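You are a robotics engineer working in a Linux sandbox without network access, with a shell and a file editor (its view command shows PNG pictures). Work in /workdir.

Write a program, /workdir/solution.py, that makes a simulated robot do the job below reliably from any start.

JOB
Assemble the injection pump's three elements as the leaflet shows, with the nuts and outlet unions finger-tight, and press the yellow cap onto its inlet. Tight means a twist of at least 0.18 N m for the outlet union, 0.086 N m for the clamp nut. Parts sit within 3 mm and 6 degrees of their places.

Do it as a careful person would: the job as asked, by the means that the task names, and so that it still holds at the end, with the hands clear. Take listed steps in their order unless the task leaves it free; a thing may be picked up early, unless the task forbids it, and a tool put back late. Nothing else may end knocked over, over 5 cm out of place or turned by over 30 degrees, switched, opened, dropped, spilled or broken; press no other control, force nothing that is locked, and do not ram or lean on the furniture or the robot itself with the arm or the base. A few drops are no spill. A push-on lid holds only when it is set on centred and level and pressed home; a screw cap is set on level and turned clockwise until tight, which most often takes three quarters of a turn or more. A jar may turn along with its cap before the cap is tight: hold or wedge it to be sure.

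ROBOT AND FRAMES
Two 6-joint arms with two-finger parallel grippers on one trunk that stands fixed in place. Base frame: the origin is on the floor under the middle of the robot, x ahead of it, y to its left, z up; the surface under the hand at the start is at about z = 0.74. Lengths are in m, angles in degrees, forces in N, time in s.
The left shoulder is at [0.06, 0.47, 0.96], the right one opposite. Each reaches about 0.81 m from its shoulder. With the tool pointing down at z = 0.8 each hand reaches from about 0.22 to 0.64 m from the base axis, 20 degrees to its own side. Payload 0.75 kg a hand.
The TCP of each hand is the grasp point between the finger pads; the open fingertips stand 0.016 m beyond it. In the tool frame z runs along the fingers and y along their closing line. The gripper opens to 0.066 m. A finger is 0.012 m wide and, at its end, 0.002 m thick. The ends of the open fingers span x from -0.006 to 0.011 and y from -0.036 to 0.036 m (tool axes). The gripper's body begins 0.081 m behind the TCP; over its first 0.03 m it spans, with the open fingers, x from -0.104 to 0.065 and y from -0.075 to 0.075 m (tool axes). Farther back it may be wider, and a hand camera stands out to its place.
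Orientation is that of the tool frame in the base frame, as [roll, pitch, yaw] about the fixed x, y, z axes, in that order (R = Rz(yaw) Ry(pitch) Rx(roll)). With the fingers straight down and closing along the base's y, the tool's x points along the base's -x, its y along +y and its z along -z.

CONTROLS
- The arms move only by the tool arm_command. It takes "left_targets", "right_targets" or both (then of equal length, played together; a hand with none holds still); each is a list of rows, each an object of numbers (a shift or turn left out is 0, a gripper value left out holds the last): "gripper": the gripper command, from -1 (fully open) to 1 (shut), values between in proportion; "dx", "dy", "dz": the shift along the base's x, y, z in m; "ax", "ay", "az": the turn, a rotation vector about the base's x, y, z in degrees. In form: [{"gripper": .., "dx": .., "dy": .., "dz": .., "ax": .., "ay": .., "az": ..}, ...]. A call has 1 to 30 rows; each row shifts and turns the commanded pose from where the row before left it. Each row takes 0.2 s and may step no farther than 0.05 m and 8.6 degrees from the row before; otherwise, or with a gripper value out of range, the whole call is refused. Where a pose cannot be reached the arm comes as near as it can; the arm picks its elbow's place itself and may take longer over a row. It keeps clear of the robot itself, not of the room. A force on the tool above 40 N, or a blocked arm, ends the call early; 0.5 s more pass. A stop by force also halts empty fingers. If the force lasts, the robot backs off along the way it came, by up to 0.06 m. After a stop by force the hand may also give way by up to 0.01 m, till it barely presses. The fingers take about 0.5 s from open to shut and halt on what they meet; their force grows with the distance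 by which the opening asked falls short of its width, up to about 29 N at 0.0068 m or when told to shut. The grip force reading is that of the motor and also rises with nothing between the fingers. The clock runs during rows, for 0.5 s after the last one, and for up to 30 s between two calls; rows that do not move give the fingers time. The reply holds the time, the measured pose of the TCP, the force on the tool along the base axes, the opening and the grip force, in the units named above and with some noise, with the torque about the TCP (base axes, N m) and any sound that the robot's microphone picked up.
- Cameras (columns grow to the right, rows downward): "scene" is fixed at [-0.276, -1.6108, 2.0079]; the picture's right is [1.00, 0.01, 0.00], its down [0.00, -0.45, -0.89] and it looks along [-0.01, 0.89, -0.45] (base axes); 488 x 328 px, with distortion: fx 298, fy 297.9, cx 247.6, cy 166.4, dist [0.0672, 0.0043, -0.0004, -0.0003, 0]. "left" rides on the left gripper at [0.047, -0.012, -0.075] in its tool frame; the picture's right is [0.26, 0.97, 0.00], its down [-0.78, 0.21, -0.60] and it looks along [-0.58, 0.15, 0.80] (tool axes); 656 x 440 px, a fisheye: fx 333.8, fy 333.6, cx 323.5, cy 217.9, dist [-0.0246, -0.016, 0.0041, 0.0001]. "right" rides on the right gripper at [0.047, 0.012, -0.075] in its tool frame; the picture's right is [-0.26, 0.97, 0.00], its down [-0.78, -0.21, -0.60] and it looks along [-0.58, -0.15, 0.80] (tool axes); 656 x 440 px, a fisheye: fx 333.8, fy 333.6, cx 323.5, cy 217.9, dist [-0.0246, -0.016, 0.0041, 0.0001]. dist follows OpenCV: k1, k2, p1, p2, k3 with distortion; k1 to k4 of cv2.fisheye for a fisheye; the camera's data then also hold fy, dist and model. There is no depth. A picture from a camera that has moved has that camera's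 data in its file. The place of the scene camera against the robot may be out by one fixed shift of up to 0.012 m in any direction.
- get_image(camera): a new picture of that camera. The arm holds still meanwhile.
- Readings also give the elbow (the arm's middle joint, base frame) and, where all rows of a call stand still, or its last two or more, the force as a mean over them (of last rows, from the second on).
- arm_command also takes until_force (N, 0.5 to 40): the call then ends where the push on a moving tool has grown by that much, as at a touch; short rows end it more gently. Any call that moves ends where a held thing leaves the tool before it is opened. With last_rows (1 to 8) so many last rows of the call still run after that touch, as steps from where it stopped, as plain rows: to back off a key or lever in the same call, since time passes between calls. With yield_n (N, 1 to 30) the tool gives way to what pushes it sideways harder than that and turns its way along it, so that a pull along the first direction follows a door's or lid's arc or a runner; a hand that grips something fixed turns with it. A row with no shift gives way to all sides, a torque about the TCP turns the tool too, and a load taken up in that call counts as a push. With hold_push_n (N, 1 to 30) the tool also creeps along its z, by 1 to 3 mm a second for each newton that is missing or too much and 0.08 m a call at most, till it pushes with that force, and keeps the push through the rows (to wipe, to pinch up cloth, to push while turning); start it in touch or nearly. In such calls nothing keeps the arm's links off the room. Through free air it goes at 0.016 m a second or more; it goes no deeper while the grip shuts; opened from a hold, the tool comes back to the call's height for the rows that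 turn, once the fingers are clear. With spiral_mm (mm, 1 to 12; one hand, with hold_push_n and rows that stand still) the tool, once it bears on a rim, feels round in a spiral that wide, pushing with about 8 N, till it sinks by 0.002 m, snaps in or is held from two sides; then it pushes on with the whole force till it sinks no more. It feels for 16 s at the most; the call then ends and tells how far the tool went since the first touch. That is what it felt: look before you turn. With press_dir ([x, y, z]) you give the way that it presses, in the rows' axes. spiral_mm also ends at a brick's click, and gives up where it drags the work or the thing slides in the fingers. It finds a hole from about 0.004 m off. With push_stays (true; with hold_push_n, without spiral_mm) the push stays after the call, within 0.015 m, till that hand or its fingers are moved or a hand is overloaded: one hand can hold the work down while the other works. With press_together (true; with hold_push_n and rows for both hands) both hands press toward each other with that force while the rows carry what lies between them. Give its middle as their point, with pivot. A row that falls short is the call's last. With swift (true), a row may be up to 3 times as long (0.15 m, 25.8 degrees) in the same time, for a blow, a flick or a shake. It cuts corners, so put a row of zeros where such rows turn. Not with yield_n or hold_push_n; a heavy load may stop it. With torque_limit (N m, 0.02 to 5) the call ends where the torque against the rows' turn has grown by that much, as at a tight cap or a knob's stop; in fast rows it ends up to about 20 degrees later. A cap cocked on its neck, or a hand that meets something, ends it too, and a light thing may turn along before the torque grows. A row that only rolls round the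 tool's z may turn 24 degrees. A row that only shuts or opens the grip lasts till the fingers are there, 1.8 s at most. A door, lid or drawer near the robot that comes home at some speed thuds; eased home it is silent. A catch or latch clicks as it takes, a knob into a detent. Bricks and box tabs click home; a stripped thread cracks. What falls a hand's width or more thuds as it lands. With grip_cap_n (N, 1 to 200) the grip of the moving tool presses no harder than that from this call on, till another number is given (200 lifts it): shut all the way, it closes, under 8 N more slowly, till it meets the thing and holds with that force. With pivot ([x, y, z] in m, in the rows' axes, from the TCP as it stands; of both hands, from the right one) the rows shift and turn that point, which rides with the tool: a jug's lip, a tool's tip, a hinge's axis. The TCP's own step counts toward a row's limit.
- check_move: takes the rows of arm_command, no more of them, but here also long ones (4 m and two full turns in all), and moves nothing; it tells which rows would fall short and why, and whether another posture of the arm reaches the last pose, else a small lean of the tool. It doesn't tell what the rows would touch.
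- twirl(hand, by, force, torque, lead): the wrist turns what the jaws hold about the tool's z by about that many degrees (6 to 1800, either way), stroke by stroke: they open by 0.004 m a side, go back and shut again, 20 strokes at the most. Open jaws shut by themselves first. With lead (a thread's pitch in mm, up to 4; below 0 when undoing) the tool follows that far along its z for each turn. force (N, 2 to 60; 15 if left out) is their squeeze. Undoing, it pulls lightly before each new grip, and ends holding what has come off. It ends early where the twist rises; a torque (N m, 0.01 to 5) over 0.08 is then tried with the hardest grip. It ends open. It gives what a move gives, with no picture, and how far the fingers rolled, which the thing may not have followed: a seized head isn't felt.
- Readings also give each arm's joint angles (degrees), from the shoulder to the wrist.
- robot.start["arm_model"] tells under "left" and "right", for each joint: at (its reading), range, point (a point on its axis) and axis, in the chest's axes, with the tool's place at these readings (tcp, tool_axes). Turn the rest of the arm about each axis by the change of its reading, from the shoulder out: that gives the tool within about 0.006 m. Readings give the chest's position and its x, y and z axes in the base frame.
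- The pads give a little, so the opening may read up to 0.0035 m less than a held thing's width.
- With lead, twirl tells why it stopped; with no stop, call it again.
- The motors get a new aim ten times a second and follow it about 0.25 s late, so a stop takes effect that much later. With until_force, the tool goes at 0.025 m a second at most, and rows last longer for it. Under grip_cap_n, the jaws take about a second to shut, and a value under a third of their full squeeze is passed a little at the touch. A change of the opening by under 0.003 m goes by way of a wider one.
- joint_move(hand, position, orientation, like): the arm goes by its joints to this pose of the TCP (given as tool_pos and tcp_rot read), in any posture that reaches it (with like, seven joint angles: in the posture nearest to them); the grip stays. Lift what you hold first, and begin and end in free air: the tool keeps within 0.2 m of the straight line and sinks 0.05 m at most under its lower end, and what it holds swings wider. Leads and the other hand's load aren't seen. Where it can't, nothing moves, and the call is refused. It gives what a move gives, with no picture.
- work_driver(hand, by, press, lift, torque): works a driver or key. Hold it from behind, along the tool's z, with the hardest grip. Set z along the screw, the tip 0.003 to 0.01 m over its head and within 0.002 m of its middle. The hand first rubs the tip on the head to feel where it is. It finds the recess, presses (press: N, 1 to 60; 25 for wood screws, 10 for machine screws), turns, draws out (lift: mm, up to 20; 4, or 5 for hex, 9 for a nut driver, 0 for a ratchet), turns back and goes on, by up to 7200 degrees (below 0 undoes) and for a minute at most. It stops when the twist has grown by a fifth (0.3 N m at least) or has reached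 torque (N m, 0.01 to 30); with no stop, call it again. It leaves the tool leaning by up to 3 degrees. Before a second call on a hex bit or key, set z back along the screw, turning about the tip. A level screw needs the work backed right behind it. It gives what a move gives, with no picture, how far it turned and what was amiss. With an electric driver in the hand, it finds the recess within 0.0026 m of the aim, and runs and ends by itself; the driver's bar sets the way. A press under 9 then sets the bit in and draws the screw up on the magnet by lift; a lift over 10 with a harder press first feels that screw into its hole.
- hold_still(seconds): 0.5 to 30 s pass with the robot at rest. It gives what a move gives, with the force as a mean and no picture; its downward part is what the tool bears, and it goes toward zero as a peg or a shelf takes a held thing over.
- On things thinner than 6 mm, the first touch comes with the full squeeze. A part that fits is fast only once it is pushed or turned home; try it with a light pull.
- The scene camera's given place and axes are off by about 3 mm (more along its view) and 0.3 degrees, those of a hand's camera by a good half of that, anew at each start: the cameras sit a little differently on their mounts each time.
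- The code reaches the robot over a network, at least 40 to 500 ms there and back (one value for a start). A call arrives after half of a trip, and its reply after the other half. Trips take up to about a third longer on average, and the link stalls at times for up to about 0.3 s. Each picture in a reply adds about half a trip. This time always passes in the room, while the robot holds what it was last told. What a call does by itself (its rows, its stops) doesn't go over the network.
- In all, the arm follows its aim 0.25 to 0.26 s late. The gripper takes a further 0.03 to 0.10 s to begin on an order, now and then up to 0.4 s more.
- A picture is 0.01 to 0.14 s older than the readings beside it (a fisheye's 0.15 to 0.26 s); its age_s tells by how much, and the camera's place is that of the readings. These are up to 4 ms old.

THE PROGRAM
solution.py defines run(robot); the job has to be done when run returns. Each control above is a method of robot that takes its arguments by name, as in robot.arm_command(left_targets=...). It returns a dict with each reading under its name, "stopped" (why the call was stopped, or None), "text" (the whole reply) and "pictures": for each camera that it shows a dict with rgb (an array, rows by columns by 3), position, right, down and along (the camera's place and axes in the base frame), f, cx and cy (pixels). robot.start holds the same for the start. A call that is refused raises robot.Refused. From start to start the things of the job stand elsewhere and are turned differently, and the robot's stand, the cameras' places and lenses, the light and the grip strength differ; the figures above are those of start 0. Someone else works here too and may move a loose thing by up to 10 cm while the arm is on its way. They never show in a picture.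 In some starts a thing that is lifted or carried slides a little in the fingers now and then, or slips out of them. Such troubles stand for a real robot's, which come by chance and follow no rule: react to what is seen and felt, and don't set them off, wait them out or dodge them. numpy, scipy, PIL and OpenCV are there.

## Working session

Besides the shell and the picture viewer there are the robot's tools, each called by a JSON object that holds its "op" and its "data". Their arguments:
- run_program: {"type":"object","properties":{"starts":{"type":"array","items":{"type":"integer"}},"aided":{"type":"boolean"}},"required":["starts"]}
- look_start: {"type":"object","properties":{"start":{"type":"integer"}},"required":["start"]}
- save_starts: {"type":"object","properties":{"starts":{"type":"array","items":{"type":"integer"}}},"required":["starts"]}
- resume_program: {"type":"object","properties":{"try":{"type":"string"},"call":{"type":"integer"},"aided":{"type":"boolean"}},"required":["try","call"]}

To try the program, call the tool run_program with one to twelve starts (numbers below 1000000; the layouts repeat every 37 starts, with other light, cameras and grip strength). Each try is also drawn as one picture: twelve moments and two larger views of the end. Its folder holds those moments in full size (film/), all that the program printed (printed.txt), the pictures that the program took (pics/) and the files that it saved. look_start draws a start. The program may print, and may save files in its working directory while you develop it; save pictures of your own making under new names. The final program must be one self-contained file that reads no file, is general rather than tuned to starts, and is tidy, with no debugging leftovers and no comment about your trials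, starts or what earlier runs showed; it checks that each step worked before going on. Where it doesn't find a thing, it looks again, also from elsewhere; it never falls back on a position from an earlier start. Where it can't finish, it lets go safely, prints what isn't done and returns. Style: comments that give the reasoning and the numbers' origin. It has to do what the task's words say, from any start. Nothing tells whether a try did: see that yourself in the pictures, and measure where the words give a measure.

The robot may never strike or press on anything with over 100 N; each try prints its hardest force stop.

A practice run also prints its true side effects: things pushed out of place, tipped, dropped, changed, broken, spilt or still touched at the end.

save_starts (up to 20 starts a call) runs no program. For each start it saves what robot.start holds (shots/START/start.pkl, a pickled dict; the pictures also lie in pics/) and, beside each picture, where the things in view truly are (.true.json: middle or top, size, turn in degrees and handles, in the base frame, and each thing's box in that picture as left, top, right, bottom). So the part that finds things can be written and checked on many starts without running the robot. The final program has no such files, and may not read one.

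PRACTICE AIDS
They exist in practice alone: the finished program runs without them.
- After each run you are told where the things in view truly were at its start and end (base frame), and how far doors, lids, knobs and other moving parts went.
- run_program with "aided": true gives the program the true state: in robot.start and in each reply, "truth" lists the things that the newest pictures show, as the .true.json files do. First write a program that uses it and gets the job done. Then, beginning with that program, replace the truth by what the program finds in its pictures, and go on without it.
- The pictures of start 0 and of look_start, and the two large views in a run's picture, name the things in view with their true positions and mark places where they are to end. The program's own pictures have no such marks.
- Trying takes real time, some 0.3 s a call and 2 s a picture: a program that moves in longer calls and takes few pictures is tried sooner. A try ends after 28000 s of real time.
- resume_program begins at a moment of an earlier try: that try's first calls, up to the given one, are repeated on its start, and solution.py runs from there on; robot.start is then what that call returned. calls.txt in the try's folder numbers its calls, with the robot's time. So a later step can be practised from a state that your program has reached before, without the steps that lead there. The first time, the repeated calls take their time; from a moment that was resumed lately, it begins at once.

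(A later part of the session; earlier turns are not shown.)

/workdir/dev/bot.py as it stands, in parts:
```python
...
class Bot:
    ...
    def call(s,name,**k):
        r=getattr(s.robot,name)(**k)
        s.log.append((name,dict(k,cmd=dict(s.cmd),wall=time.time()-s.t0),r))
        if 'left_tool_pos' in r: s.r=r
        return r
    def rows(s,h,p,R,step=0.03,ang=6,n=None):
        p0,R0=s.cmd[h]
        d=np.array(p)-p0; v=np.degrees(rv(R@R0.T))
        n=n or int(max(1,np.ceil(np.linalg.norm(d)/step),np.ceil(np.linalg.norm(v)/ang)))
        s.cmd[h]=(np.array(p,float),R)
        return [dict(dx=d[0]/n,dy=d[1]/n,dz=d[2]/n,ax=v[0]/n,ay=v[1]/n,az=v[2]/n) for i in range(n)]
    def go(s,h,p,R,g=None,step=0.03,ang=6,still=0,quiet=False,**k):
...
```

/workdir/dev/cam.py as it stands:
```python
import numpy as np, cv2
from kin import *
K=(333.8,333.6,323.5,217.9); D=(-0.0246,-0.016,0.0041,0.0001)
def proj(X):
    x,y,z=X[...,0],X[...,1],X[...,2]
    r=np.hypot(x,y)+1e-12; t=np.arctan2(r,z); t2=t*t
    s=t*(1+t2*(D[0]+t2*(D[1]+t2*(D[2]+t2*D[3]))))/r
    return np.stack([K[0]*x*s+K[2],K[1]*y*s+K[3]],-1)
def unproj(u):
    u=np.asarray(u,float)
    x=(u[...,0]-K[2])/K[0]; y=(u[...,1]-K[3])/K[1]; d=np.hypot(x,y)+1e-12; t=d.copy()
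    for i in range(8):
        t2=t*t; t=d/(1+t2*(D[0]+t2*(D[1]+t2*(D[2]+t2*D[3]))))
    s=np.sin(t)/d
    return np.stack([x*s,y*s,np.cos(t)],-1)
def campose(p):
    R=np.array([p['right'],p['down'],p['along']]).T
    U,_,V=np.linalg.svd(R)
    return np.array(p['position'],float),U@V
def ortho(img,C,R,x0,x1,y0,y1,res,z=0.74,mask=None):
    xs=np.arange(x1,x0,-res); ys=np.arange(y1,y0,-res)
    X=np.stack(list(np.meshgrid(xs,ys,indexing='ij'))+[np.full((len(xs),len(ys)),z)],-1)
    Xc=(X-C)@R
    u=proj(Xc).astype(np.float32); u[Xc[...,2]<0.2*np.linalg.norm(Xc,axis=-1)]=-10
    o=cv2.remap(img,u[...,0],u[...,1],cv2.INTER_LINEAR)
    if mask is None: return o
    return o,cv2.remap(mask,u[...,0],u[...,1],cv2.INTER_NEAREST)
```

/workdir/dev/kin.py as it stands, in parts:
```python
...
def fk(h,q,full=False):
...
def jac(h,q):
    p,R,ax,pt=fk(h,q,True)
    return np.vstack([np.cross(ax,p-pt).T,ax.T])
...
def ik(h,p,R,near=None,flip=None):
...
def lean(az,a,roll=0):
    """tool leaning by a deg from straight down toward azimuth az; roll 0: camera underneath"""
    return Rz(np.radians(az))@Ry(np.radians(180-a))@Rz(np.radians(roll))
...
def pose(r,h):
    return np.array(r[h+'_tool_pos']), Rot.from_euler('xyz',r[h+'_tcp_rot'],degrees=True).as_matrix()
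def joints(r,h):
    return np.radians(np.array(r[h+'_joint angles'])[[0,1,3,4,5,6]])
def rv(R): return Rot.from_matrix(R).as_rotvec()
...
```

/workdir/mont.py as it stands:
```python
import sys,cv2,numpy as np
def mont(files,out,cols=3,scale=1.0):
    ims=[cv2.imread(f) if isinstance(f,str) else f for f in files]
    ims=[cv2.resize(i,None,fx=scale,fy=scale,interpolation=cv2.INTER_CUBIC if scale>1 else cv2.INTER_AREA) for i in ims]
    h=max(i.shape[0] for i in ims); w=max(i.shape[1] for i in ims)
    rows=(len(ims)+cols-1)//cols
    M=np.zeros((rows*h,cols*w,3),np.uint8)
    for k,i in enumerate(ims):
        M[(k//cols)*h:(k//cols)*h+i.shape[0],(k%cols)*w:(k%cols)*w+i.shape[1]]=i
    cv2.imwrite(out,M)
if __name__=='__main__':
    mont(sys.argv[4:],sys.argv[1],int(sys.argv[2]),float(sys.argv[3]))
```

View /workdir/pics/m1.png

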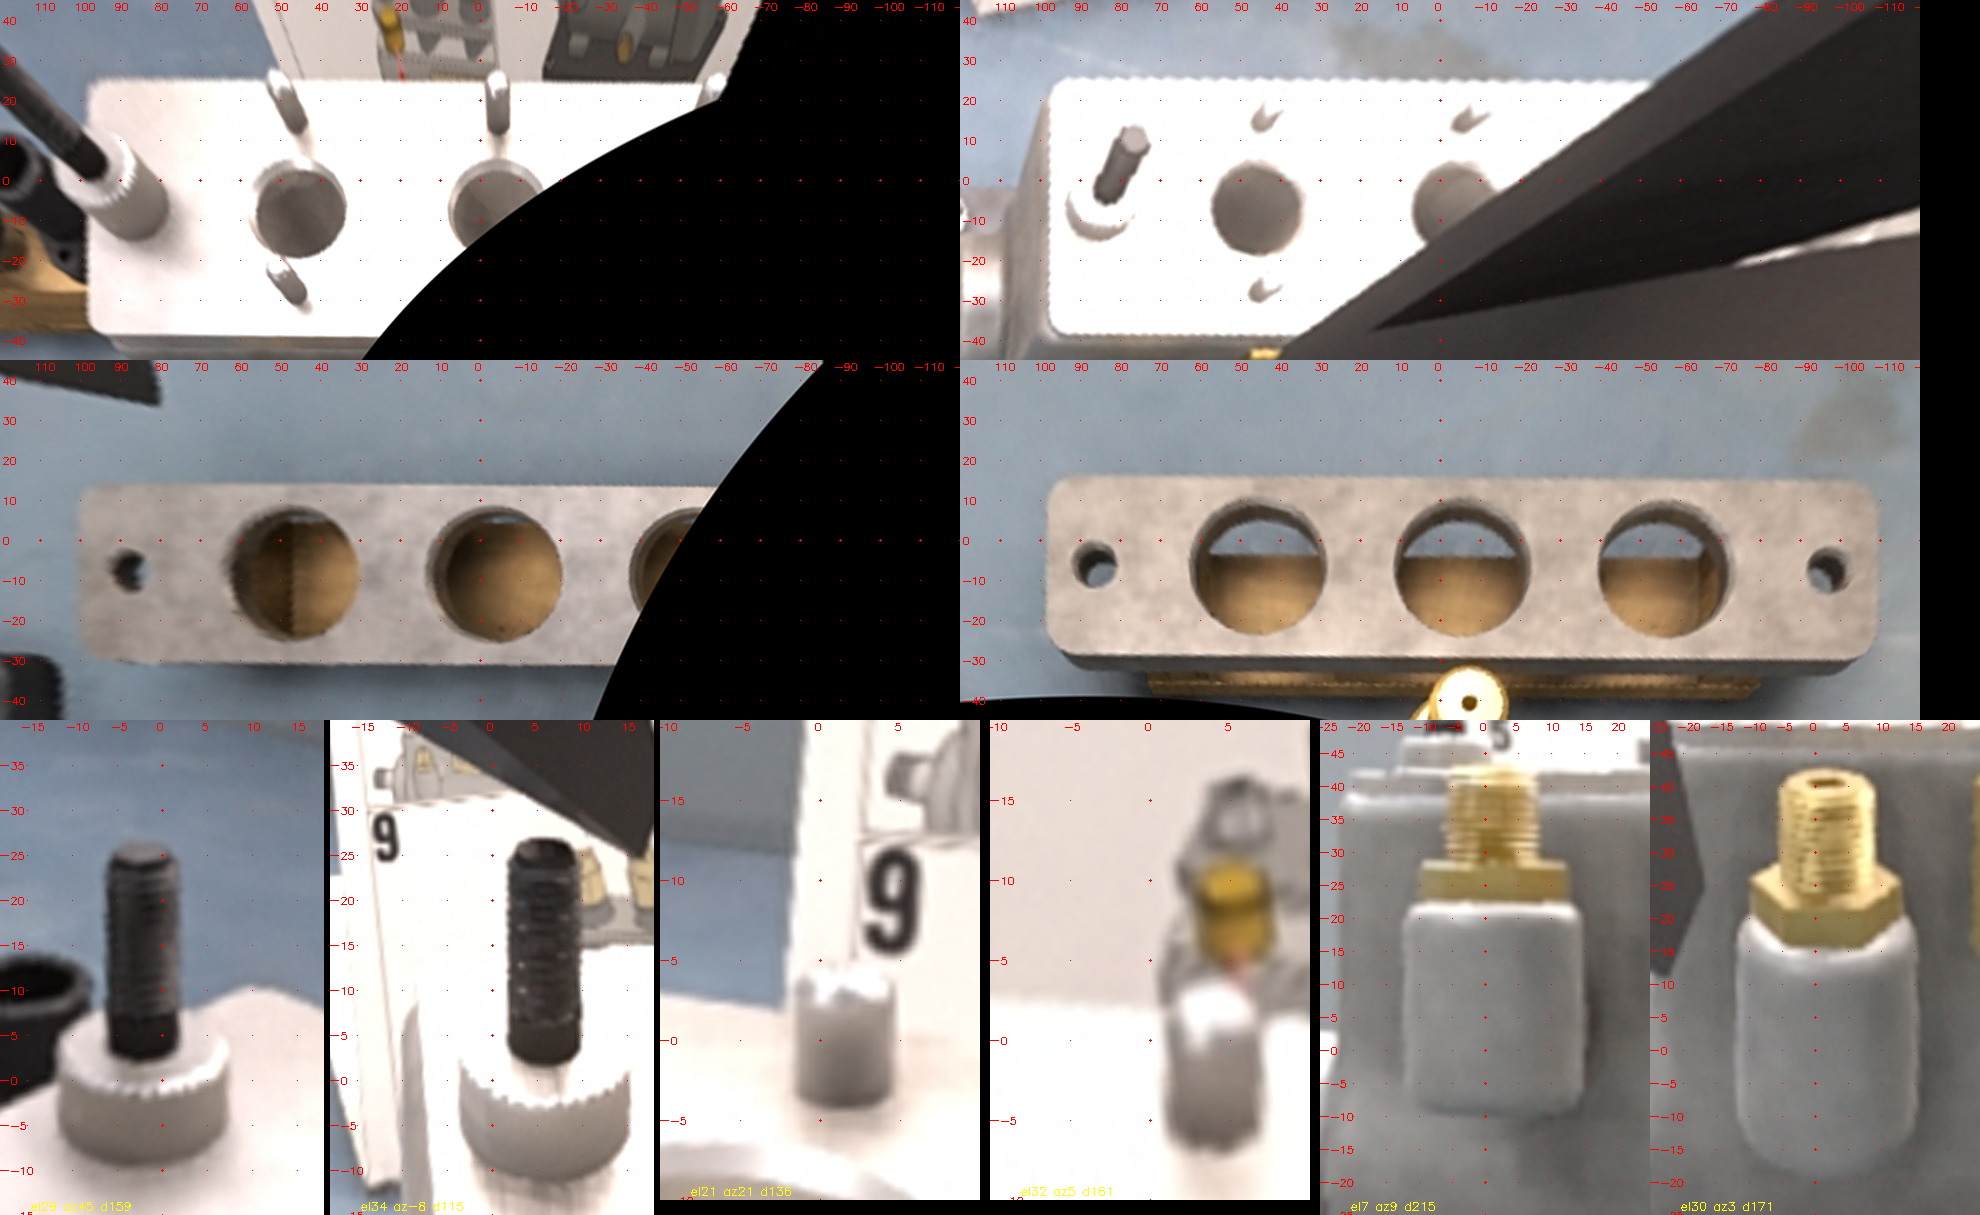

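```bash
cd /workdir
cat > solution.py <<'E'
import sys; sys.path.insert(0,'/workdir/dev')
from bot import *
def run(robot):
    b=Bot(robot); h='left'; out=[]
    def goq(q,n=1,still=0,tag=None):
        p,R=fk(h,q); rows=b.rows(h,p,R,n=n)+[{'dx':0}]*still
        r=b.call('arm_command',**{h+'_targets':rows}); out.append((tag,q.copy(),r)); return r
    try:
        b.go('right',[0.35,-0.35,1.05],lean(0,0))
        b.go(h,[0.45,0.15,1.02],lean(-40,20))
        p=[0.565,0.05,0.97]; R=lean(-40,45); b.go(h,p,R); q0=ik(h,p,R); print(np.degrees(q0))
        for j in range(6):
            q=q0.copy()
            for d in [1]*8+[-1]*16+[1]*16+[-1]*8:
                q[j]+=np.radians(0.4 if j else 0.2)*d; goq(q,tag=('stair',j))
        for k in range(4):
            r=b.call('hold_still',seconds=3); out.append((('hold',0),q.copy(),r))
        for n in (1,2,5,15):
            for d in (1,-1,-1,1):
                q=q+d*np.radians([2,-3,5,4,4,4]); goq(q,n=max(n,2),tag=('big',n)); 
                r=b.call('hold_still',seconds=1); out.append((('hold',n),q.copy(),r))
    finally:
        pickle.dump(out,open('out.pkl','wb')); print('wall',time.time()-b.t0)
E

```

```text
(no output)
```

{"op": "run_program", "data": {"starts": [0,1]}}

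```text
start 0: the program ran to its end; ended at 387 s after 327 calls; force stops 0; side effects: none; picture: runs/006_start0/film.png
truly, at the start (base frame, m): flanged barrel middle [0.65, 0.363, 0.776], turned -90.0 degrees; valve seat middle [0.453, 0.29, 0.751], turned -72.0 degrees; delivery valve middle [0.495, 0.353, 0.759], turned -90.0 degrees; delivery spring middle [0.498, -0.182, 0.755], turned -103.0 degrees; flanged barrel middle [0.65, 0.305, 0.776], turned -90.0 degrees; valve seat middle [0.529, 0.255, 0.751], turned -97.0 degrees; delivery valve middle [0.495, 0.295, 0.759], turned -90.0 degrees; delivery spring middle [0.495, -0.239, 0.755], turned -89.0 degrees; flanged barrel middle [0.65, 0.247, 0.776], turned -90.0 degrees; valve seat middle [0.443, 0.117, 0.751], turned -79.0 degrees; delivery valve middle [0.495, 0.237, 0.759], turned -90.0 degrees; delivery spring middle [0.503, -0.289, 0.755], turned -84.0 degrees; clamp plate middle [0.65, -0.28, 0.759], turned -90.0 degrees; outlet union middle [0.676, -0.125, 0.769], turned -80.0 degrees; outlet union middle [0.575, -0.222, 0.769], turned -90.0 degrees; outlet union middle [0.578, -0.331, 0.769], turned -101.0 degrees
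truly, at the end (base frame, m): flanged barrel middle [0.65, 0.363, 0.776], turned -90.0 degrees; valve seat middle [0.453, 0.29, 0.751], turned -72.0 degrees; delivery valve middle [0.495, 0.353, 0.759], turned -90.0 degrees; delivery spring middle [0.498, -0.182, 0.755], turned -103.0 degrees; flanged barrel middle [0.65, 0.305, 0.776], turned -90.0 degrees; valve seat middle [0.529, 0.255, 0.751], turned -97.0 degrees; delivery valve middle [0.495, 0.295, 0.759], turned -90.0 degrees; delivery spring middle [0.495, -0.239, 0.755], turned -89.0 degrees; flanged barrel middle [0.65, 0.247, 0.776], turned -90.0 degrees; valve seat middle [0.443, 0.117, 0.751], turned -79.0 degrees; delivery valve middle [0.495, 0.237, 0.759], turned -90.0 degrees; delivery spring middle [0.503, -0.289, 0.755], turned -84.0 degrees; clamp plate middle [0.65, -0.28, 0.759], turned -90.0 degrees; outlet union middle [0.676, -0.125, 0.769], turned -80.0 degrees; outlet union middle [0.575, -0.222, 0.769], turned -90.0 degrees; outlet union middle [0.578, -0.331, 0.769], turned -101.0 degrees
go right [ 0.35 -0.35  1.05] err [-0.8  0.5  4.4] [ 0.3  0.6 -0.2] dq [-0.18  0.15 -0.99  0.51  1.29  0.  ] None [7.8, 3.1, 3.4]
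go left [0.45 0.15 1.02] err [-2.3  1.3 -1.5] [ 0.1  1.  -0. ] dq [-0.18  0.02  0.08  0.64  0.71 -0.24] None [-7.4, 5.8, -2.4]
go left [0.565 0.05  0.97 ] err [-0.5  4.1 -5.4] [ 0.3  1.2 -0.5] dq [-0.58  0.08  0.39  1.95  0.66 -2.04] None [-9.8, 7.5, -0.2]
[39.6811873  35.10868093 66.37015773  0.40820429 33.52227432 -0.5657457 ]
wall 277.7727074623108

start 1: the program ran to its end; ended at 358 s after 327 calls; force stops 0; side effects: none; picture: runs/006_start1/film.png
truly, at the start (base frame, m): flanged barrel middle [0.65, 0.363, 0.776], turned -90.0 degrees; valve seat middle [0.551, 0.361, 0.751], turned -93.0 degrees; delivery valve middle [0.495, 0.353, 0.759], turned -90.0 degrees; delivery spring middle [0.488, -0.183, 0.755], turned -84.0 degrees; flanged barrel middle [0.65, 0.305, 0.776], turned -90.0 degrees; valve seat middle [0.443, 0.211, 0.751], turned -110.0 degrees; delivery valve middle [0.495, 0.295, 0.759], turned -90.0 degrees; delivery spring middle [0.503, -0.245, 0.755], turned -83.0 degrees; flanged barrel middle [0.65, 0.247, 0.776], turned -90.0 degrees; valve seat middle [0.564, 0.237, 0.751], turned -118.0 degrees; delivery valve middle [0.495, 0.237, 0.759], turned -90.0 degrees; delivery spring middle [0.491, -0.3, 0.755], turned -83.0 degrees; clamp plate middle [0.65, -0.28, 0.759], turned -90.0 degrees; outlet union middle [0.582, -0.195, 0.769], turned -71.0 degrees; outlet union middle [0.594, -0.276, 0.769], turned -83.0 degrees; outlet union middle [0.569, -0.329, 0.769], turned -93.0 degrees
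truly, at the end (base frame, m): flanged barrel middle [0.65, 0.363, 0.776], turned -90.0 degrees; valve seat middle [0.551, 0.361, 0.751], turned -93.0 degrees; delivery valve middle [0.495, 0.353, 0.759], turned -90.0 degrees; delivery spring middle [0.488, -0.183, 0.755], turned -84.0 degrees; flanged barrel middle [0.65, 0.305, 0.776], turned -90.0 degrees; valve seat middle [0.443, 0.211, 0.751], turned -110.0 degrees; delivery valve middle [0.495, 0.295, 0.759], turned -90.0 degrees; delivery spring middle [0.503, -0.245, 0.755], turned -83.0 degrees; flanged barrel middle [0.65, 0.247, 0.776], turned -90.0 degrees; valve seat middle [0.564, 0.237, 0.751], turned -118.0 degrees; delivery valve middle [0.495, 0.237, 0.759], turned -90.0 degrees; delivery spring middle [0.491, -0.3, 0.755], turned -83.0 degrees; clamp plate middle [0.65, -0.28, 0.759], turned -90.0 degrees; outlet union middle [0.582, -0.195, 0.769], turned -71.0 degrees; outlet union middle [0.594, -0.276, 0.769], turned -83.0 degrees; outlet union middle [0.569, -0.329, 0.769], turned -93.0 degrees
go right [ 0.35 -0.35  1.05] err [0.4 0.  1.2] [ 0.1  0.6 -0.3] dq [-0.23  0.39 -0.64  0.32  0.76  0.05] None [7.3, 3.4, 2.0]
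go left [0.45 0.15 1.02] err [-0.9  3.3 -0.7] [0.1 0.8 0. ] dq [-0.46 -0.09  0.12  0.63  0.69 -0.5 ] None [-7.1, 5.7, -1.9]
go left [0.565 0.05  0.97 ] err [-2.7  4.8 -4.5] [ 0.1  1.  -0.6] dq [-0.53 -0.57  1.49  2.12 -0.09 -2.15] None [-9.0, 7.3, -0.4]
[39.6811873  35.10868093 66.37015773  0.40820429 33.52227432 -0.5657457 ]
wall 264.63076162338257
```

```bash
cd /workdir; python3 -c "import matplotlib" ; cat >> dev/kin.py <<'E'
def qread(r,h):
    """joint angles from all readings together"""
    q0=joints(r,h); p,R=pose(r,h); e=np.array(r[h+'_elbow']); q=q0.copy()
    for i in range(2):
        p1,R1,ax,pt=fk(h,q,True); Je=np.cross(ax,pt[2]-pt).T; Je[:,2:]=0
        J=np.vstack([np.cross(ax,p1-pt).T/1e-4,ax.T/1e-3,np.eye(6)/1e-3])
        y=np.r_[(p-p1)/1e-4,rv(R@R1.T)/1e-3,(q0-q)/1e-3]
        q=q+np.linalg.lstsq(J,y,rcond=None)[0]
    return q
E
cat > dev/t2.py <<'E'
import sys; sys.path[:0]=['/workdir/dev','/workdir']
from kin import *
import pickle
np.set_printoptions(suppress=True,precision=2,linewidth=250)
for run in ('006_start0','006_start1'):
    out=pickle.load(open(f'/workdir/runs/{run}/out.pkl','rb'))
    for j in range(6):
        e=np.array([np.degrees(qread(r,'left')-q) for t,q,r in out if t==('stair',j)])
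        print(j,' '.join('%d'%round(100*v) for v in e[:,j]))
        if run[-1]=='0': print('    others',e[::12].ravel())
    for t,q,r in out:
        if t[0]!='stair' and (run[-1]=='0') and t[1] in(0,2,15): print(t,np.degrees(qread(r,'left')-q))
E
python3 dev/t2.py
```

```text
0 -53 -56 -44 -63 -55 -45 -40 -46 -25 -16 -12 -15 -8 -20 -12 -2 -21 -16 -12 -23 -3 -14 -22 -13 -35 -56 -55 -40 -41 -54 -51 -38 -34 -49 -50 -46 -54 -45 -29 -50 -30 -18 -20 -19 -21 -12 -21 -19
    others [-0.53  0.27  0.14  1.74  0.56 -1.58 -0.08  0.35  0.2   1.92  0.21 -1.82 -0.35  0.44  0.03  1.6   0.18 -1.32 -0.54  0.48  0.1   1.89  0.3  -1.74]
1 11 3 -5 -28 -34 -9 -12 -2 40 78 121 154 182 217 178 204 226 175 206 205 193 174 196 211 162 124 77 37 19 18 12 13 14 11 -14 -24 -7 -6 -23 -11 29 70 110 146 175 203 213 183
    others [-0.21  0.11  0.17  1.6  -0.11 -1.6  -0.24  1.82  0.46  1.83  0.09 -1.69 -0.27  1.62 -0.19  1.93  0.23 -1.89 -0.33 -0.07  0.04  1.71 -0.02 -1.41]
2 -25 4 -21 -8 20 -7 -45 -40 -1 38 78 36 25 42 70 40 69 33 24 46 67 50 8 25 -16 -57 -69 -10 -35 -22 -53 -44 -11 -29 -35 8 -10 -19 -20 -24 16 56 19 27 15 49 23 19
    others [-0.33  1.72 -0.25  1.59  0.05 -1.4  -0.33  1.33  0.25  2.11  0.45 -2.11 -0.33  1.11 -0.16  1.72  0.3  -1.61 -0.31  0.96 -0.1   2.09  0.01 -2.01]
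3 159 142 209 172 163 129 131 162 210 211 251 182 210 241 153 225 274 210 241 221 202 230 261 193 228 191 199 230 193 150 161 163 161 169 170 172 180 202 162 181 239 213 242 243 203 169 209 169
    others [-0.35  0.88  0.18  1.59  0.26 -1.45 -0.34  0.82  0.17  2.1  -0.02 -1.72 -0.38  0.71  0.13  2.28  0.09 -2.23 -0.37  0.68  0.03  1.8   0.25 -1.63]
4 -2 -42 2 -60 -43 -73 -53 -53 -1 48 52 49 8 48 38 20 61 49 34 53 22 43 22 52 10 -20 -19 -33 -33 -40 -21 1 -9 -23 -51 37 27 6 -34 12 37 -10 31 66 46 16 47 62
    others [-0.36  0.64  0.1   1.63 -0.02 -1.33 -0.38  0.65  0.29  2.    0.08 -1.93 -0.37  0.6   0.16  2.51  0.1  -2.3  -0.32  0.57  0.18  1.69  0.27 -1.63]
5 -154 -191 -132 -211 -172 -160 -204 -160 -123 -123 -83 -90 -91 -82 -112 -152 -111 -149 -180 -144 -150 -151 -122 -185 -221 -224 -222 -223 -232 -231 -229 -232 -229 -221 -201 -200 -240 -242 -220 -210 -172 -222 -183 -182 -181 -156 -194 -152
    others [-0.32  0.61 -0.14  1.77  0.09 -1.54 -0.32  0.62  0.12  1.4  -0.08 -0.91 -0.32  0.61  0.16  2.01  0.18 -2.21 -0.35  0.58  0.15  2.03  0.18 -2.4 ]
('hold', 0) [-0.37  0.54  0.26  1.9   0.02 -1.51]
('hold', 0) [-0.37  0.53  0.27  1.9  -0.01 -1.51]
('hold', 0) [-0.36  0.52  0.3   1.89 -0.   -1.55]
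('hold', 0) [-0.36  0.52  0.3   1.89 -0.   -1.55]
('big', 2) [-0.28  1.63 -0.27  0.81 -0.22 -1.32]
('hold', 2) [-0.32  1.48  0.02  1.88 -0.19 -1.66]
('big', 2) [-0.32 -0.53  1.6   1.69 -0.2  -1.02]
('hold', 2) [-0.31 -0.49  1.49  1.6  -0.27 -1.01]
('big', 2) [-0.38 -0.47  1.45  2.52  0.29 -2.18]
('hold', 2) [-0.39 -0.4   1.28  2.58  0.3  -2.24]
('big', 2) [-0.23  1.52  0.07  1.47 -0.31 -1.75]
('hold', 2) [-0.22  1.44  0.18  1.59  0.02 -1.43]
('big', 15) [-0.7   1.65 -0.21  1.6   0.11 -2.14]
('hold', 15) [-0.69  1.59 -0.12  1.6   0.09 -2.13]
('big', 15) [-0.29  0.08  0.47  2.3   0.4  -2.01]
('hold', 15) [-0.3   0.12  0.34  2.42  0.36 -2.11]
('big', 15) [-0.2  -0.06  0.7   2.41  0.03 -2.39]
('hold', 15) [-0.2  -0.03  0.67  2.44 -0.02 -2.4 ]
('big', 15) [-0.54  1.83 -0.22  1.62 -0.08 -1.83]
('hold', 15) [-0.52  1.79 -0.2   1.59  0.01 -1.72]
0 -40 -37 -41 -31 -46 -38 -33 -45 -24 -27 -8 -11 -4 -19 -7 -19 -20 -30 -21 -16 -14 -20 -24 -25 -46 -44 -36 -36 -50 -38 -47 -48 -44 -42 -35 -32 -31 -42 -37 -35 -14 -19 -5 -17 -29 -9 -10 -17
1 -11 -25 -45 -18 -27 -32 -51 -53 -5 33 75 114 151 157 181 175 193 174 191 181 180 171 169 173 130 88 48 7 3 -39 -70 -56 -57 -53 -26 -14 -32 -34 -22 -40 3 41 80 122 158 164 176 160
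2 68 31 48 32 -3 58 58 44 86 75 109 75 35 69 78 77 108 89 95 77 85 59 66 59 27 35 68 38 64 30 -10 6 7 38 27 26 41 39 33 5 49 66 102 76 69 91 99 87
3 161 201 161 128 150 119 160 202 198 208 212 219 220 219 222 177 211 209 202 200 199 191 189 187 168 161 151 152 151 159 149 138 128 121 131 139 129 112 180 149 150 190 141 178 170 169 179 180
4 -28 -30 -20 -62 -100 -11 -61 -51 1 -48 2 28 19 -3 37 48 39 8 17 37 67 52 9 1 -43 -43 9 -29 -71 -22 -52 23 -41 -11 -51 0 -40 8 -32 11 32 49 32 23 21 6 -3 -9
5 -143 -191 -193 -224 -220 -193 -160 -151 -162 -171 -143 -174 -134 -159 -169 -172 -132 -170 -121 -152 -193 -140 -179 -135 -172 -150 -212 -181 -151 -193 -170 -132 -168 -171 -101 -159 -202 -171 -141 -211 -170 -110 -111 -121 -112 -78 -92 -108Traceback (most recent call last):
  File "<string>", line 1, in <module>
    import matplotlib
ModuleNotFoundError: No module named 'matplotlib'
```

```bash
cd /workdir; cat > dev/t2.py <<'E'
import sys; sys.path[:0]=['/workdir/dev','/workdir']
from kin import *
import pickle
np.set_printoptions(suppress=True,precision=2,linewidth=250)
for run in ('006_start0',):
    out=pickle.load(open(f'/workdir/runs/{run}/out.pkl','rb'))
    for j in (5,0):
      for t,q,r in [o for o in out if o[0]==('stair',j)][:20]:
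        tq=jac('left',q).T@np.r_[r['left_wrist_force'],r['left_torque']]
        print(r['t'],np.degrees(qread(r,'left')-q),(pose(r,'left')[0]-fk('left',q)[0])*1000,tq)
E
python3 dev/t2.py
```

```text
260.5 [-0.32  0.61 -0.14  1.77  0.09 -1.54] [ 0.4  0.  -6.1] [-0.17 -0.67 -1.78  0.08 -0.93  0.09]
261.5 [-0.32  0.61 -0.13  1.71  0.09 -1.91] [ 0.4  0.1 -6.2] [ 0.02 -0.3   0.6  -0.05  0.35 -0.04]
262.6 [-0.32  0.6  -0.13  1.12  0.13 -1.32] [ 1.1  1.1 -6.2] [-0.88  0.04  0.62 -0.13  0.28  0.03]
263.6 [-0.31  0.6  -0.11  2.2   0.13 -2.11] [-0.4 -0.6 -6.2] [ 0.57  0.11  0.93  0.    0.48 -0.07]
264.6 [-0.31  0.62 -0.13  1.69  0.1  -1.72] [ 0.4  0.1 -6.3] [-0.63 -0.62  0.16 -0.02  0.19  0.07]
265.8 [-0.3   0.62  0.05  1.73 -0.21 -1.6 ] [ 0.4 -0.1 -6.9] [ 0.07 -0.48 -1.12 -0.04 -0.72 -0.05]
266.8 [-0.3   0.62  0.08  1.81 -0.2  -2.04] [ 0.2 -0.1 -7.1] [ 0.35 -0.24 -0.36  0.   -0.29 -0.06]
267.8 [-0.32  0.63  0.08  1.43 -0.12 -1.6 ] [ 0.6  0.7 -7.4] [ 0.15 -0.37 -0.73 -0.05 -0.52 -0.04]
268.8 [-0.32  0.62  0.08  1.52 -0.12 -1.23] [ 0.5  0.6 -7.4] [ 0.05 -0.39 -0.53 -0.06 -0.38 -0.05]
269.8 [-0.32  0.61  0.1   1.49 -0.1  -1.23] [ 0.4  0.7 -7.5] [ 0.15 -0.08 -0.34  0.11 -0.34  0.08]
270.9 [-0.32  0.62  0.1   1.49 -0.1  -0.83] [ 0.4  0.7 -7.6] [ 0.09 -0.29 -0.33  0.09 -0.28  0.06]
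271.9 [-0.33  0.62  0.11  1.49 -0.09 -0.9 ] [ 0.4  0.8 -7.6] [ 0.21  0.59  0.25  0.13 -0.12  0.06]
273.0 [-0.32  0.62  0.12  1.4  -0.08 -0.91] [ 0.4  0.9 -7.7] [-0.4   0.5   0.14  0.02 -0.19  0.09]
274.0 [-0.31  0.6   0.11  1.28  0.09 -0.82] [ 0.2  1.3 -7.9] [-0.06  1.14  1.62  0.09  0.7   0.08]
275.0 [-0.33  0.59  0.12  1.6   0.04 -1.12] [ 0.   0.9 -7.7] [-0.52 -0.57 -1.27 -0.18 -0.61 -0.06]
276.1 [-0.3   0.63  0.13  1.71  0.05 -1.52] [-0.3  0.5 -8.2] [0.59 0.59 1.13 0.18 0.51 0.07]
277.1 [-0.31  0.64  0.09  1.68  0.12 -1.11] [-0.3  0.6 -8.2] [0.01 0.96 1.27 0.03 0.54 0.03]
278.1 [-0.31  0.64  0.14  2.01 -0.02 -1.49] [-0.5  0.  -8.2] [ 0.36 -0.95 -2.35 -0.02 -1.24 -0.07]
279.2 [-0.31  0.64  0.16  2.   -0.01 -1.8 ] [-0.6  0.1 -8.4] [ 0.18 -0.   -0.04  0.05 -0.17  0.03]
280.2 [-0.32  0.62  0.18  2.   -0.   -1.44] [-0.6  0.3 -8.4] [ 0.    0.01 -0.35  0.08 -0.32  0.08]
8.2 [-0.53  0.27  0.14  1.74  0.56 -1.58] [ 0.27  3.26 -5.5 ] [-0.18  1.34  3.47  0.02  2.19  0.04]
9.3 [-0.56  0.26  0.16  1.6   0.4  -1.61] [ 0.94  3.52 -5.1 ] [-0.5   0.17  2.53 -0.09  1.83 -0.02]
10.3 [-0.44  0.26  0.17  1.48  0.21 -1.54] [ 0.53  2.37 -4.7 ] [0.1  0.11 1.67 0.09 1.23 0.04]
11.4 [-0.63  0.29  0.12  1.9   0.21 -2.03] [ 1.51  3.41 -4.7 ] [ 0.37  0.29  1.36 -0.01  0.84 -0.05]
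12.4 [-0.55  0.31  0.11  1.81  0.2  -1.92] [ 1.11  2.75 -4.8 ] [ 0.05 -0.43  0.4   0.1   0.49  0.06]
13.5 [-0.45  0.3   0.13  1.4   0.2  -1.3 ] [ 0.91  2.48 -4.8 ] [-0.85 -1.22 -0.91 -0.07 -0.28  0.04]
14.5 [-0.4   0.31  0.14  1.68  0.19 -1.71] [ 0.11  1.61 -5.  ] [-0.09 -0.66 -0.53 -0.04 -0.14 -0.03]
15.5 [-0.46  0.31  0.16  1.51  0.19 -1.4 ] [ 0.72  2.44 -5.2 ] [-0.85 -1.67 -2.26 -0.05 -1.03  0.08]
16.6 [-0.25  0.32  0.22  1.6   0.15 -1.53] [-0.99  0.61 -5.7 ] [ 0.26 -1.3  -2.42  0.01 -1.24 -0.01]
17.8 [-0.16  0.32  0.26  1.89  0.19 -1.92] [-2.29 -0.52 -6.  ] [ 0.2  -0.51 -0.47 -0.01 -0.23 -0.03]
18.9 [-0.12  0.33  0.25  1.89  0.19 -1.85] [-2.49 -0.85 -6.  ] [0.07 0.64 2.59 0.1  1.5  0.09]
19.9 [-0.15  0.31  0.29  1.92  0.2  -1.93] [-2.49 -0.49 -6.1 ] [ 0.56  0.45  2.09  0.01  1.23 -0.07]
21.0 [-0.08  0.35  0.2   1.92  0.21 -1.82] [-2.77 -1.33 -6.  ] [-0.13 -0.26  0.46 -0.02  0.4  -0.01]
22.0 [-0.2   0.37  0.16  2.1   0.27 -2.03] [-2.06 -0.58 -6.  ] [ 0.43  0.53  2.42  0.02  1.39 -0.03]
23.1 [-0.12  0.36  0.17  2.03  0.27 -1.89] [-2.63 -1.14 -6.  ] [0.57 0.18 1.15 0.15 0.66 0.05]
24.1 [-0.02  0.41  0.1   1.62  0.24 -1.61] [-2.6 -1.6 -5.9] [ 0.68 -0.3  -0.11  0.16  0.12  0.04]
25.1 [-0.21  0.42  0.07  1.62  0.13 -1.61] [-0.86 -0.17 -5.6 ] [-0.03  0.44  0.7  -0.08  0.23 -0.06]
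26.2 [-0.16  0.43  0.08  1.83  0.29 -1.81] [-1.92 -0.74 -6.1 ] [ 0.42  0.55  2.6   0.02  1.52 -0.03]
27.2 [-0.12  0.41  0.01  1.91  0.5  -1.83] [-2.57 -1.01 -5.9 ] [-0.53  1.51  3.29 -0.04  1.75  0.03]
28.3 [-0.23  0.41  0.    2.03  0.5  -1.98] [-1.81 -0.19 -5.8 ] [-0.19 -0.38  0.24 -0.12  0.31 -0.06]
```

```bash
cd /workdir; cat > solution.py <<'E'
import sys; sys.path.insert(0,'/workdir/dev')
from bot import *
def run(robot):
    b=Bot(robot); h='left'; out=[]
    def c(tag,name='arm_command',**k):
        try: r=b.call(name,**k); out.append((tag,r))
        except robot.Refused as e: print(tag,'refused',e)
    try:
        b.go('right',[0.35,-0.35,1.05],lean(0,0))
        b.go(h,[0.45,0.15,1.02],lean(-40,20))
        p=[0.565,0.05,0.99]; R=lean(-40,45); b.go(h,p,R)
        for i in range(10): c('zero',left_targets=[{'dx':0}])
        for i in range(10): c('tiny',left_targets=[{'dx':1e-5}])
        for i in range(10): c('zero5',left_targets=[{'dx':0}]*5)
        for i in range(10): c('tiny5',left_targets=[{'dx':1e-5}]*5)
        for i in range(8): c('grip',left_targets=[{'gripper':0.5*(i%2)}])
        for i in range(6): c('other',right_targets=[{'dx':0.002}])
        for i in range(14): c('down1',left_targets=[{'dz':-0.001}])
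        for i in range(14): c('down1uf',left_targets=[{'dz':-0.001}],until_force=20)
        for i in range(14): c('down1yield',left_targets=[{'dz':-0.001}],yield_n=25)
        for i in range(14): c('down1x4',left_targets=[{'dz':-0.00025}]*4)
        for i in range(8): c('jm','joint_move',hand='left',position=p,orientation=list(Rot.from_matrix(R).as_euler('xyz',degrees=True)))
        for i in range(6): c('zero',left_targets=[{'dx':0}])
    finally:
        pickle.dump(out,open('out.pkl','wb')); print('wall',time.time()-b.t0)
E
cat > dev/t2.py <<'E'
import sys; sys.path[:0]=['/workdir/dev','/workdir']
from kin import *
import pickle,glob
np.set_printoptions(suppress=True,precision=2,linewidth=250)
out=pickle.load(open(glob.glob(f'/workdir/runs/{sys.argv[1]}*/out.pkl')[0],'rb'))
import itertools
for tag,g in itertools.groupby(out,lambda o:o[0]):
    g=[r for t,r in g]; print(tag,'dt %.2f'%((g[-1]['t']-g[0]['t'])/(len(g)-1)))
    P=np.array([pose(r,'left')[0]-[0.565,0.05,0.99] for r in g])*1000; A=np.array([np.degrees(rv(pose(r,'left')[1]@lean(-40,45).T)) for r in g])
    for n,v in zip(['x','y','z','ax','ay','az'],np.c_[P,A].T): print('  ',n,' '.join('%.1f'%a for a in v))
E
```

```text
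(no output)
```

{"op": "run_program", "data": {"starts": [0]}}

```text
start 0: the program ran to its end; ended at 162 s after 127 calls; force stops 0; side effects: none; picture: runs/007_start0/film.png
truly, at the start (base frame, m): flanged barrel middle [0.65, 0.363, 0.776], turned -90.0 degrees; valve seat middle [0.453, 0.29, 0.751], turned -72.0 degrees; delivery valve middle [0.495, 0.353, 0.759], turned -90.0 degrees; delivery spring middle [0.498, -0.182, 0.755], turned -103.0 degrees; flanged barrel middle [0.65, 0.305, 0.776], turned -90.0 degrees; valve seat middle [0.529, 0.255, 0.751], turned -97.0 degrees; delivery valve middle [0.495, 0.295, 0.759], turned -90.0 degrees; delivery spring middle [0.495, -0.239, 0.755], turned -89.0 degrees; flanged barrel middle [0.65, 0.247, 0.776], turned -90.0 degrees; valve seat middle [0.443, 0.117, 0.751], turned -79.0 degrees; delivery valve middle [0.495, 0.237, 0.759], turned -90.0 degrees; delivery spring middle [0.503, -0.289, 0.755], turned -84.0 degrees; clamp plate middle [0.65, -0.28, 0.759], turned -90.0 degrees; outlet union middle [0.676, -0.125, 0.769], turned -80.0 degrees; outlet union middle [0.575, -0.222, 0.769], turned -90.0 degrees; outlet union middle [0.578, -0.331, 0.769], turned -101.0 degrees
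truly, at the end (base frame, m): flanged barrel middle [0.65, 0.363, 0.776], turned -90.0 degrees; valve seat middle [0.453, 0.29, 0.751], turned -72.0 degrees; delivery valve middle [0.495, 0.353, 0.759], turned -90.0 degrees; delivery spring middle [0.498, -0.182, 0.755], turned -103.0 degrees; flanged barrel middle [0.65, 0.305, 0.776], turned -90.0 degrees; valve seat middle [0.529, 0.255, 0.751], turned -97.0 degrees; delivery valve middle [0.495, 0.295, 0.759], turned -90.0 degrees; delivery spring middle [0.495, -0.239, 0.755], turned -89.0 degrees; flanged barrel middle [0.65, 0.247, 0.776], turned -90.0 degrees; valve seat middle [0.443, 0.117, 0.751], turned -79.0 degrees; delivery valve middle [0.495, 0.237, 0.759], turned -90.0 degrees; delivery spring middle [0.503, -0.289, 0.755], turned -84.0 degrees; clamp plate middle [0.65, -0.28, 0.759], turned -90.0 degrees; outlet union middle [0.676, -0.125, 0.769], turned -80.0 degrees; outlet union middle [0.575, -0.222, 0.769], turned -90.0 degrees; outlet union middle [0.578, -0.331, 0.769], turned -101.0 degrees
go right [ 0.35 -0.35  1.05] err [-0.8  0.7  3.7] [ 0.1  0.6 -0.2] dq [-0.03  0.22 -0.93  0.32  1.23  0.16] None [7.8, 3.3, 3.4]
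go left [0.45 0.15 1.02] err [-0.8  0.2  0.9] [-0.4  0.6 -0. ] dq [-0.24 -0.03 -0.17  0.78  0.41 -0.36] None [-3.4, 2.6, 0.4]
go left [0.565 0.05  0.99 ] err [-0.6  3.8 -6.5] [ 0.1  1.2 -0.4] dq [-0.59  0.06  0.68  1.98  0.29 -1.79] None [-10.5, 7.5, -0.9]
wall 113.91547465324402
```

```bash
cd /workdir; python3 dev/t2.py 007
```

```text
zero dt 1.03
   x -0.4 -0.3 -0.1 0.0 0.0 0.1 0.2 0.3 0.3 0.4
   y 3.2 3.0 2.9 2.7 2.7 2.6 2.5 2.4 2.3 2.2
   z -5.7 -5.5 -5.3 -5.2 -5.1 -5.0 -4.9 -4.9 -4.8 -4.8
   ax -0.0 -0.0 -0.1 -0.1 -0.1 -0.2 -0.2 -0.2 -0.2 -0.2
   ay 1.1 1.1 1.0 1.0 1.0 0.9 0.9 0.9 0.9 1.0
   az -0.4 -0.4 -0.4 -0.4 -0.4 -0.4 -0.4 -0.4 -0.4 -0.5
tiny dt 1.04
   x 0.4 0.4 0.4 0.5 0.5 0.5 0.5 0.6 0.6 0.6
   y 2.2 2.1 2.0 2.0 1.9 1.8 1.8 1.7 1.7 1.7
   z -4.8 -4.7 -4.7 -4.7 -4.7 -4.7 -4.8 -4.8 -4.8 -4.9
   ax -0.3 -0.3 -0.3 -0.3 -0.3 -0.3 -0.3 -0.3 -0.3 -0.3
   ay 0.9 0.9 0.9 0.9 0.9 0.9 0.9 0.9 0.9 0.9
   az -0.5 -0.5 -0.5 -0.5 -0.5 -0.5 -0.5 -0.5 -0.5 -0.5
zero5 dt 1.84
   x 0.6 0.9 1.0 1.0 1.0 1.0 1.0 1.0 1.0 1.0
   y 1.6 1.6 1.6 1.5 1.5 1.4 1.4 1.3 1.3 1.2
   z -4.9 -5.3 -5.4 -5.5 -5.6 -5.7 -5.8 -5.8 -5.8 -5.8
   ax -0.3 -0.3 -0.3 -0.3 -0.3 -0.3 -0.3 -0.3 -0.3 -0.3
   ay 0.9 0.9 0.9 0.9 0.9 0.9 0.9 0.9 0.9 0.9
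   az -0.5 -0.5 -0.5 -0.5 -0.5 -0.5 -0.5 -0.5 -0.5 -0.5
tiny5 dt 1.83
   x 0.8 0.8 0.8 0.8 0.8 0.8 0.8 0.8 0.8 0.8
   y 1.2 1.1 1.1 1.1 1.0 1.0 1.0 0.9 0.9 0.9
   z -5.7 -5.7 -5.7 -5.8 -5.8 -5.9 -5.9 -6.0 -6.0 -6.1
   ax -0.3 -0.3 -0.3 -0.3 -0.3 -0.3 -0.3 -0.3 -0.3 -0.2
   ay 0.9 0.9 0.9 0.9 0.9 0.9 0.9 0.9 0.9 1.0
   az -0.5 -0.5 -0.5 -0.5 -0.5 -0.5 -0.5 -0.5 -0.5 -0.5
grip dt 1.23
   x 0.8 0.8 0.8 0.8 0.8 1.4 1.3 1.2
   y 0.9 0.8 0.8 0.7 0.7 0.5 0.5 0.6
   z -6.1 -6.1 -6.0 -6.1 -6.2 -6.5 -6.7 -6.8
   ax -0.2 -0.2 -0.2 -0.2 -0.3 -0.3 -0.3 -0.3
   ay 1.0 1.0 1.0 1.0 1.0 0.6 0.6 0.8
   az -0.5 -0.5 -0.5 -0.5 -0.5 -0.5 -0.5 -0.5
other dt 1.04
   x 1.2 1.2 1.2 1.2 1.2 1.2
   y 0.6 0.6 0.6 0.6 0.6 0.6
   z -6.8 -6.8 -6.8 -6.8 -6.8 -6.8
   ax -0.3 -0.3 -0.3 -0.3 -0.3 -0.3
   ay 0.8 0.8 0.8 0.8 0.8 0.8
   az -0.5 -0.5 -0.5 -0.5 -0.5 -0.5
down1 dt 1.05
   x 1.2 1.2 1.1 1.0 1.3 1.2 1.3 1.6 1.2 1.0 0.9 0.8 0.9 1.0
   y 0.6 0.6 0.9 0.8 0.5 0.5 0.4 0.4 0.6 0.8 0.9 0.7 0.6 0.5
   z -6.8 -6.8 -8.3 -8.9 -8.7 -9.0 -9.0 -9.3 -10.7 -12.6 -12.9 -14.0 -14.2 -14.3
   ax -0.3 -0.3 -0.3 -0.3 -0.4 -0.4 -0.4 -0.5 -0.5 -0.4 -0.4 -0.5 -0.5 -0.5
   ay 0.8 0.8 0.8 0.8 0.6 0.6 0.6 0.5 0.5 0.6 0.6 0.5 0.5 0.5
   az -0.5 -0.5 -0.5 -0.5 -0.5 -0.5 -0.5 -0.5 -0.5 -0.5 -0.5 -0.5 -0.5 -0.5
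down1uf dt 1.04
   x 0.9 0.6 0.6 0.5 0.7 0.6 0.3 0.3 0.3 0.9 1.1 1.1 1.3 1.3
   y 0.6 0.8 0.9 0.9 0.7 0.8 1.0 1.0 1.0 0.7 0.5 0.5 0.2 0.1
   z -16.0 -17.3 -17.6 -17.8 -18.5 -19.0 -21.2 -21.7 -24.5 -25.0 -25.0 -25.9 -26.7 -27.2
   ax -0.5 -0.5 -0.5 -0.5 -0.6 -0.7 -0.6 -0.6 -0.5 -0.5 -0.5 -0.5 -0.5 -0.7
   ay 0.5 0.5 0.5 0.5 0.4 0.4 0.5 0.5 0.7 0.6 0.5 0.5 0.5 0.4
   az -0.4 -0.4 -0.4 -0.4 -0.4 -0.5 -0.5 -0.5 -0.5 -0.5 -0.4 -0.4 -0.4 -0.5
down1yield dt 1.04
   x 1.0 1.0 1.2 1.3 1.2 0.8 1.0 1.0 1.1 1.2 1.1 0.8 1.0 1.2
   y 0.4 0.4 0.3 -0.1 0.3 0.5 0.3 0.1 0.1 0.0 0.5 0.4 0.3 0.1
   z -29.1 -29.5 -29.8 -30.6 -32.4 -33.7 -33.9 -34.5 -35.0 -36.2 -37.8 -39.3 -39.7 -41.0
   ax -0.6 -0.6 -0.7 -0.7 -0.7 -0.6 -0.7 -0.7 -0.7 -0.7 -0.7 -0.7 -0.7 -0.7
   ay 0.5 0.5 0.4 0.3 0.4 0.5 0.4 0.3 0.3 0.3 0.4 0.4 0.4 0.3
   az -0.5 -0.5 -0.5 -0.5 -0.5 -0.5 -0.5 -0.5 -0.5 -0.5 -0.5 -0.5 -0.5 -0.5
down1x4 dt 1.65
   x 0.4 0.4 0.4 0.4 0.7 0.6 0.6 0.4 0.3 0.2 0.6 0.8 0.8 0.5
   y 0.7 0.6 0.6 0.4 0.2 0.4 0.4 0.4 0.5 0.4 0.6 0.4 0.2 0.0
   z -42.9 -43.3 -43.8 -46.0 -46.0 -46.6 -47.6 -48.5 -49.0 -50.8 -51.3 -51.3 -51.6 -52.3
   ax -0.6 -0.6 -0.6 -0.5 -0.6 -0.6 -0.7 -0.7 -0.6 -0.5 -0.5 -0.6 -0.7 -0.7
   ay 0.5 0.5 0.5 0.6 0.5 0.5 0.4 0.4 0.5 0.6 0.6 0.5 0.4 0.3
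   az -0.5 -0.5 -0.5 -0.5 -0.5 -0.5 -0.5 -0.5 -0.5 -0.5 -0.5 -0.5 -0.5 -0.5
jm dt 1.04
   x -0.8 -1.0 -1.0 -0.8 -0.8 -0.6 -0.6 -0.6
   y 3.6 3.4 3.0 2.8 2.8 2.9 2.8 2.9
   z -32.5 -31.6 -30.9 -30.3 -29.8 -29.1 -28.6 -28.0
   ax 1.8 1.8 1.7 1.7 1.7 1.7 1.7 1.7
   ay 2.3 2.3 2.2 2.2 2.1 2.1 2.0 2.0
   az 0.1 0.1 0.0 0.0 0.1 0.1 0.1 0.1
zero dt 1.02
   x -0.5 -0.4 -0.4 -0.5 -0.5 -0.9
   y 2.8 2.7 2.6 2.3 2.3 2.2
   z -27.6 -27.3 -26.9 -26.4 -26.0 -25.5
   ax 1.6 1.6 1.5 1.5 1.5 1.5
   ay 1.9 1.9 1.8 1.8 1.8 1.8
   az 0.1 0.1 0.1 0.1 0.1 0.1
```

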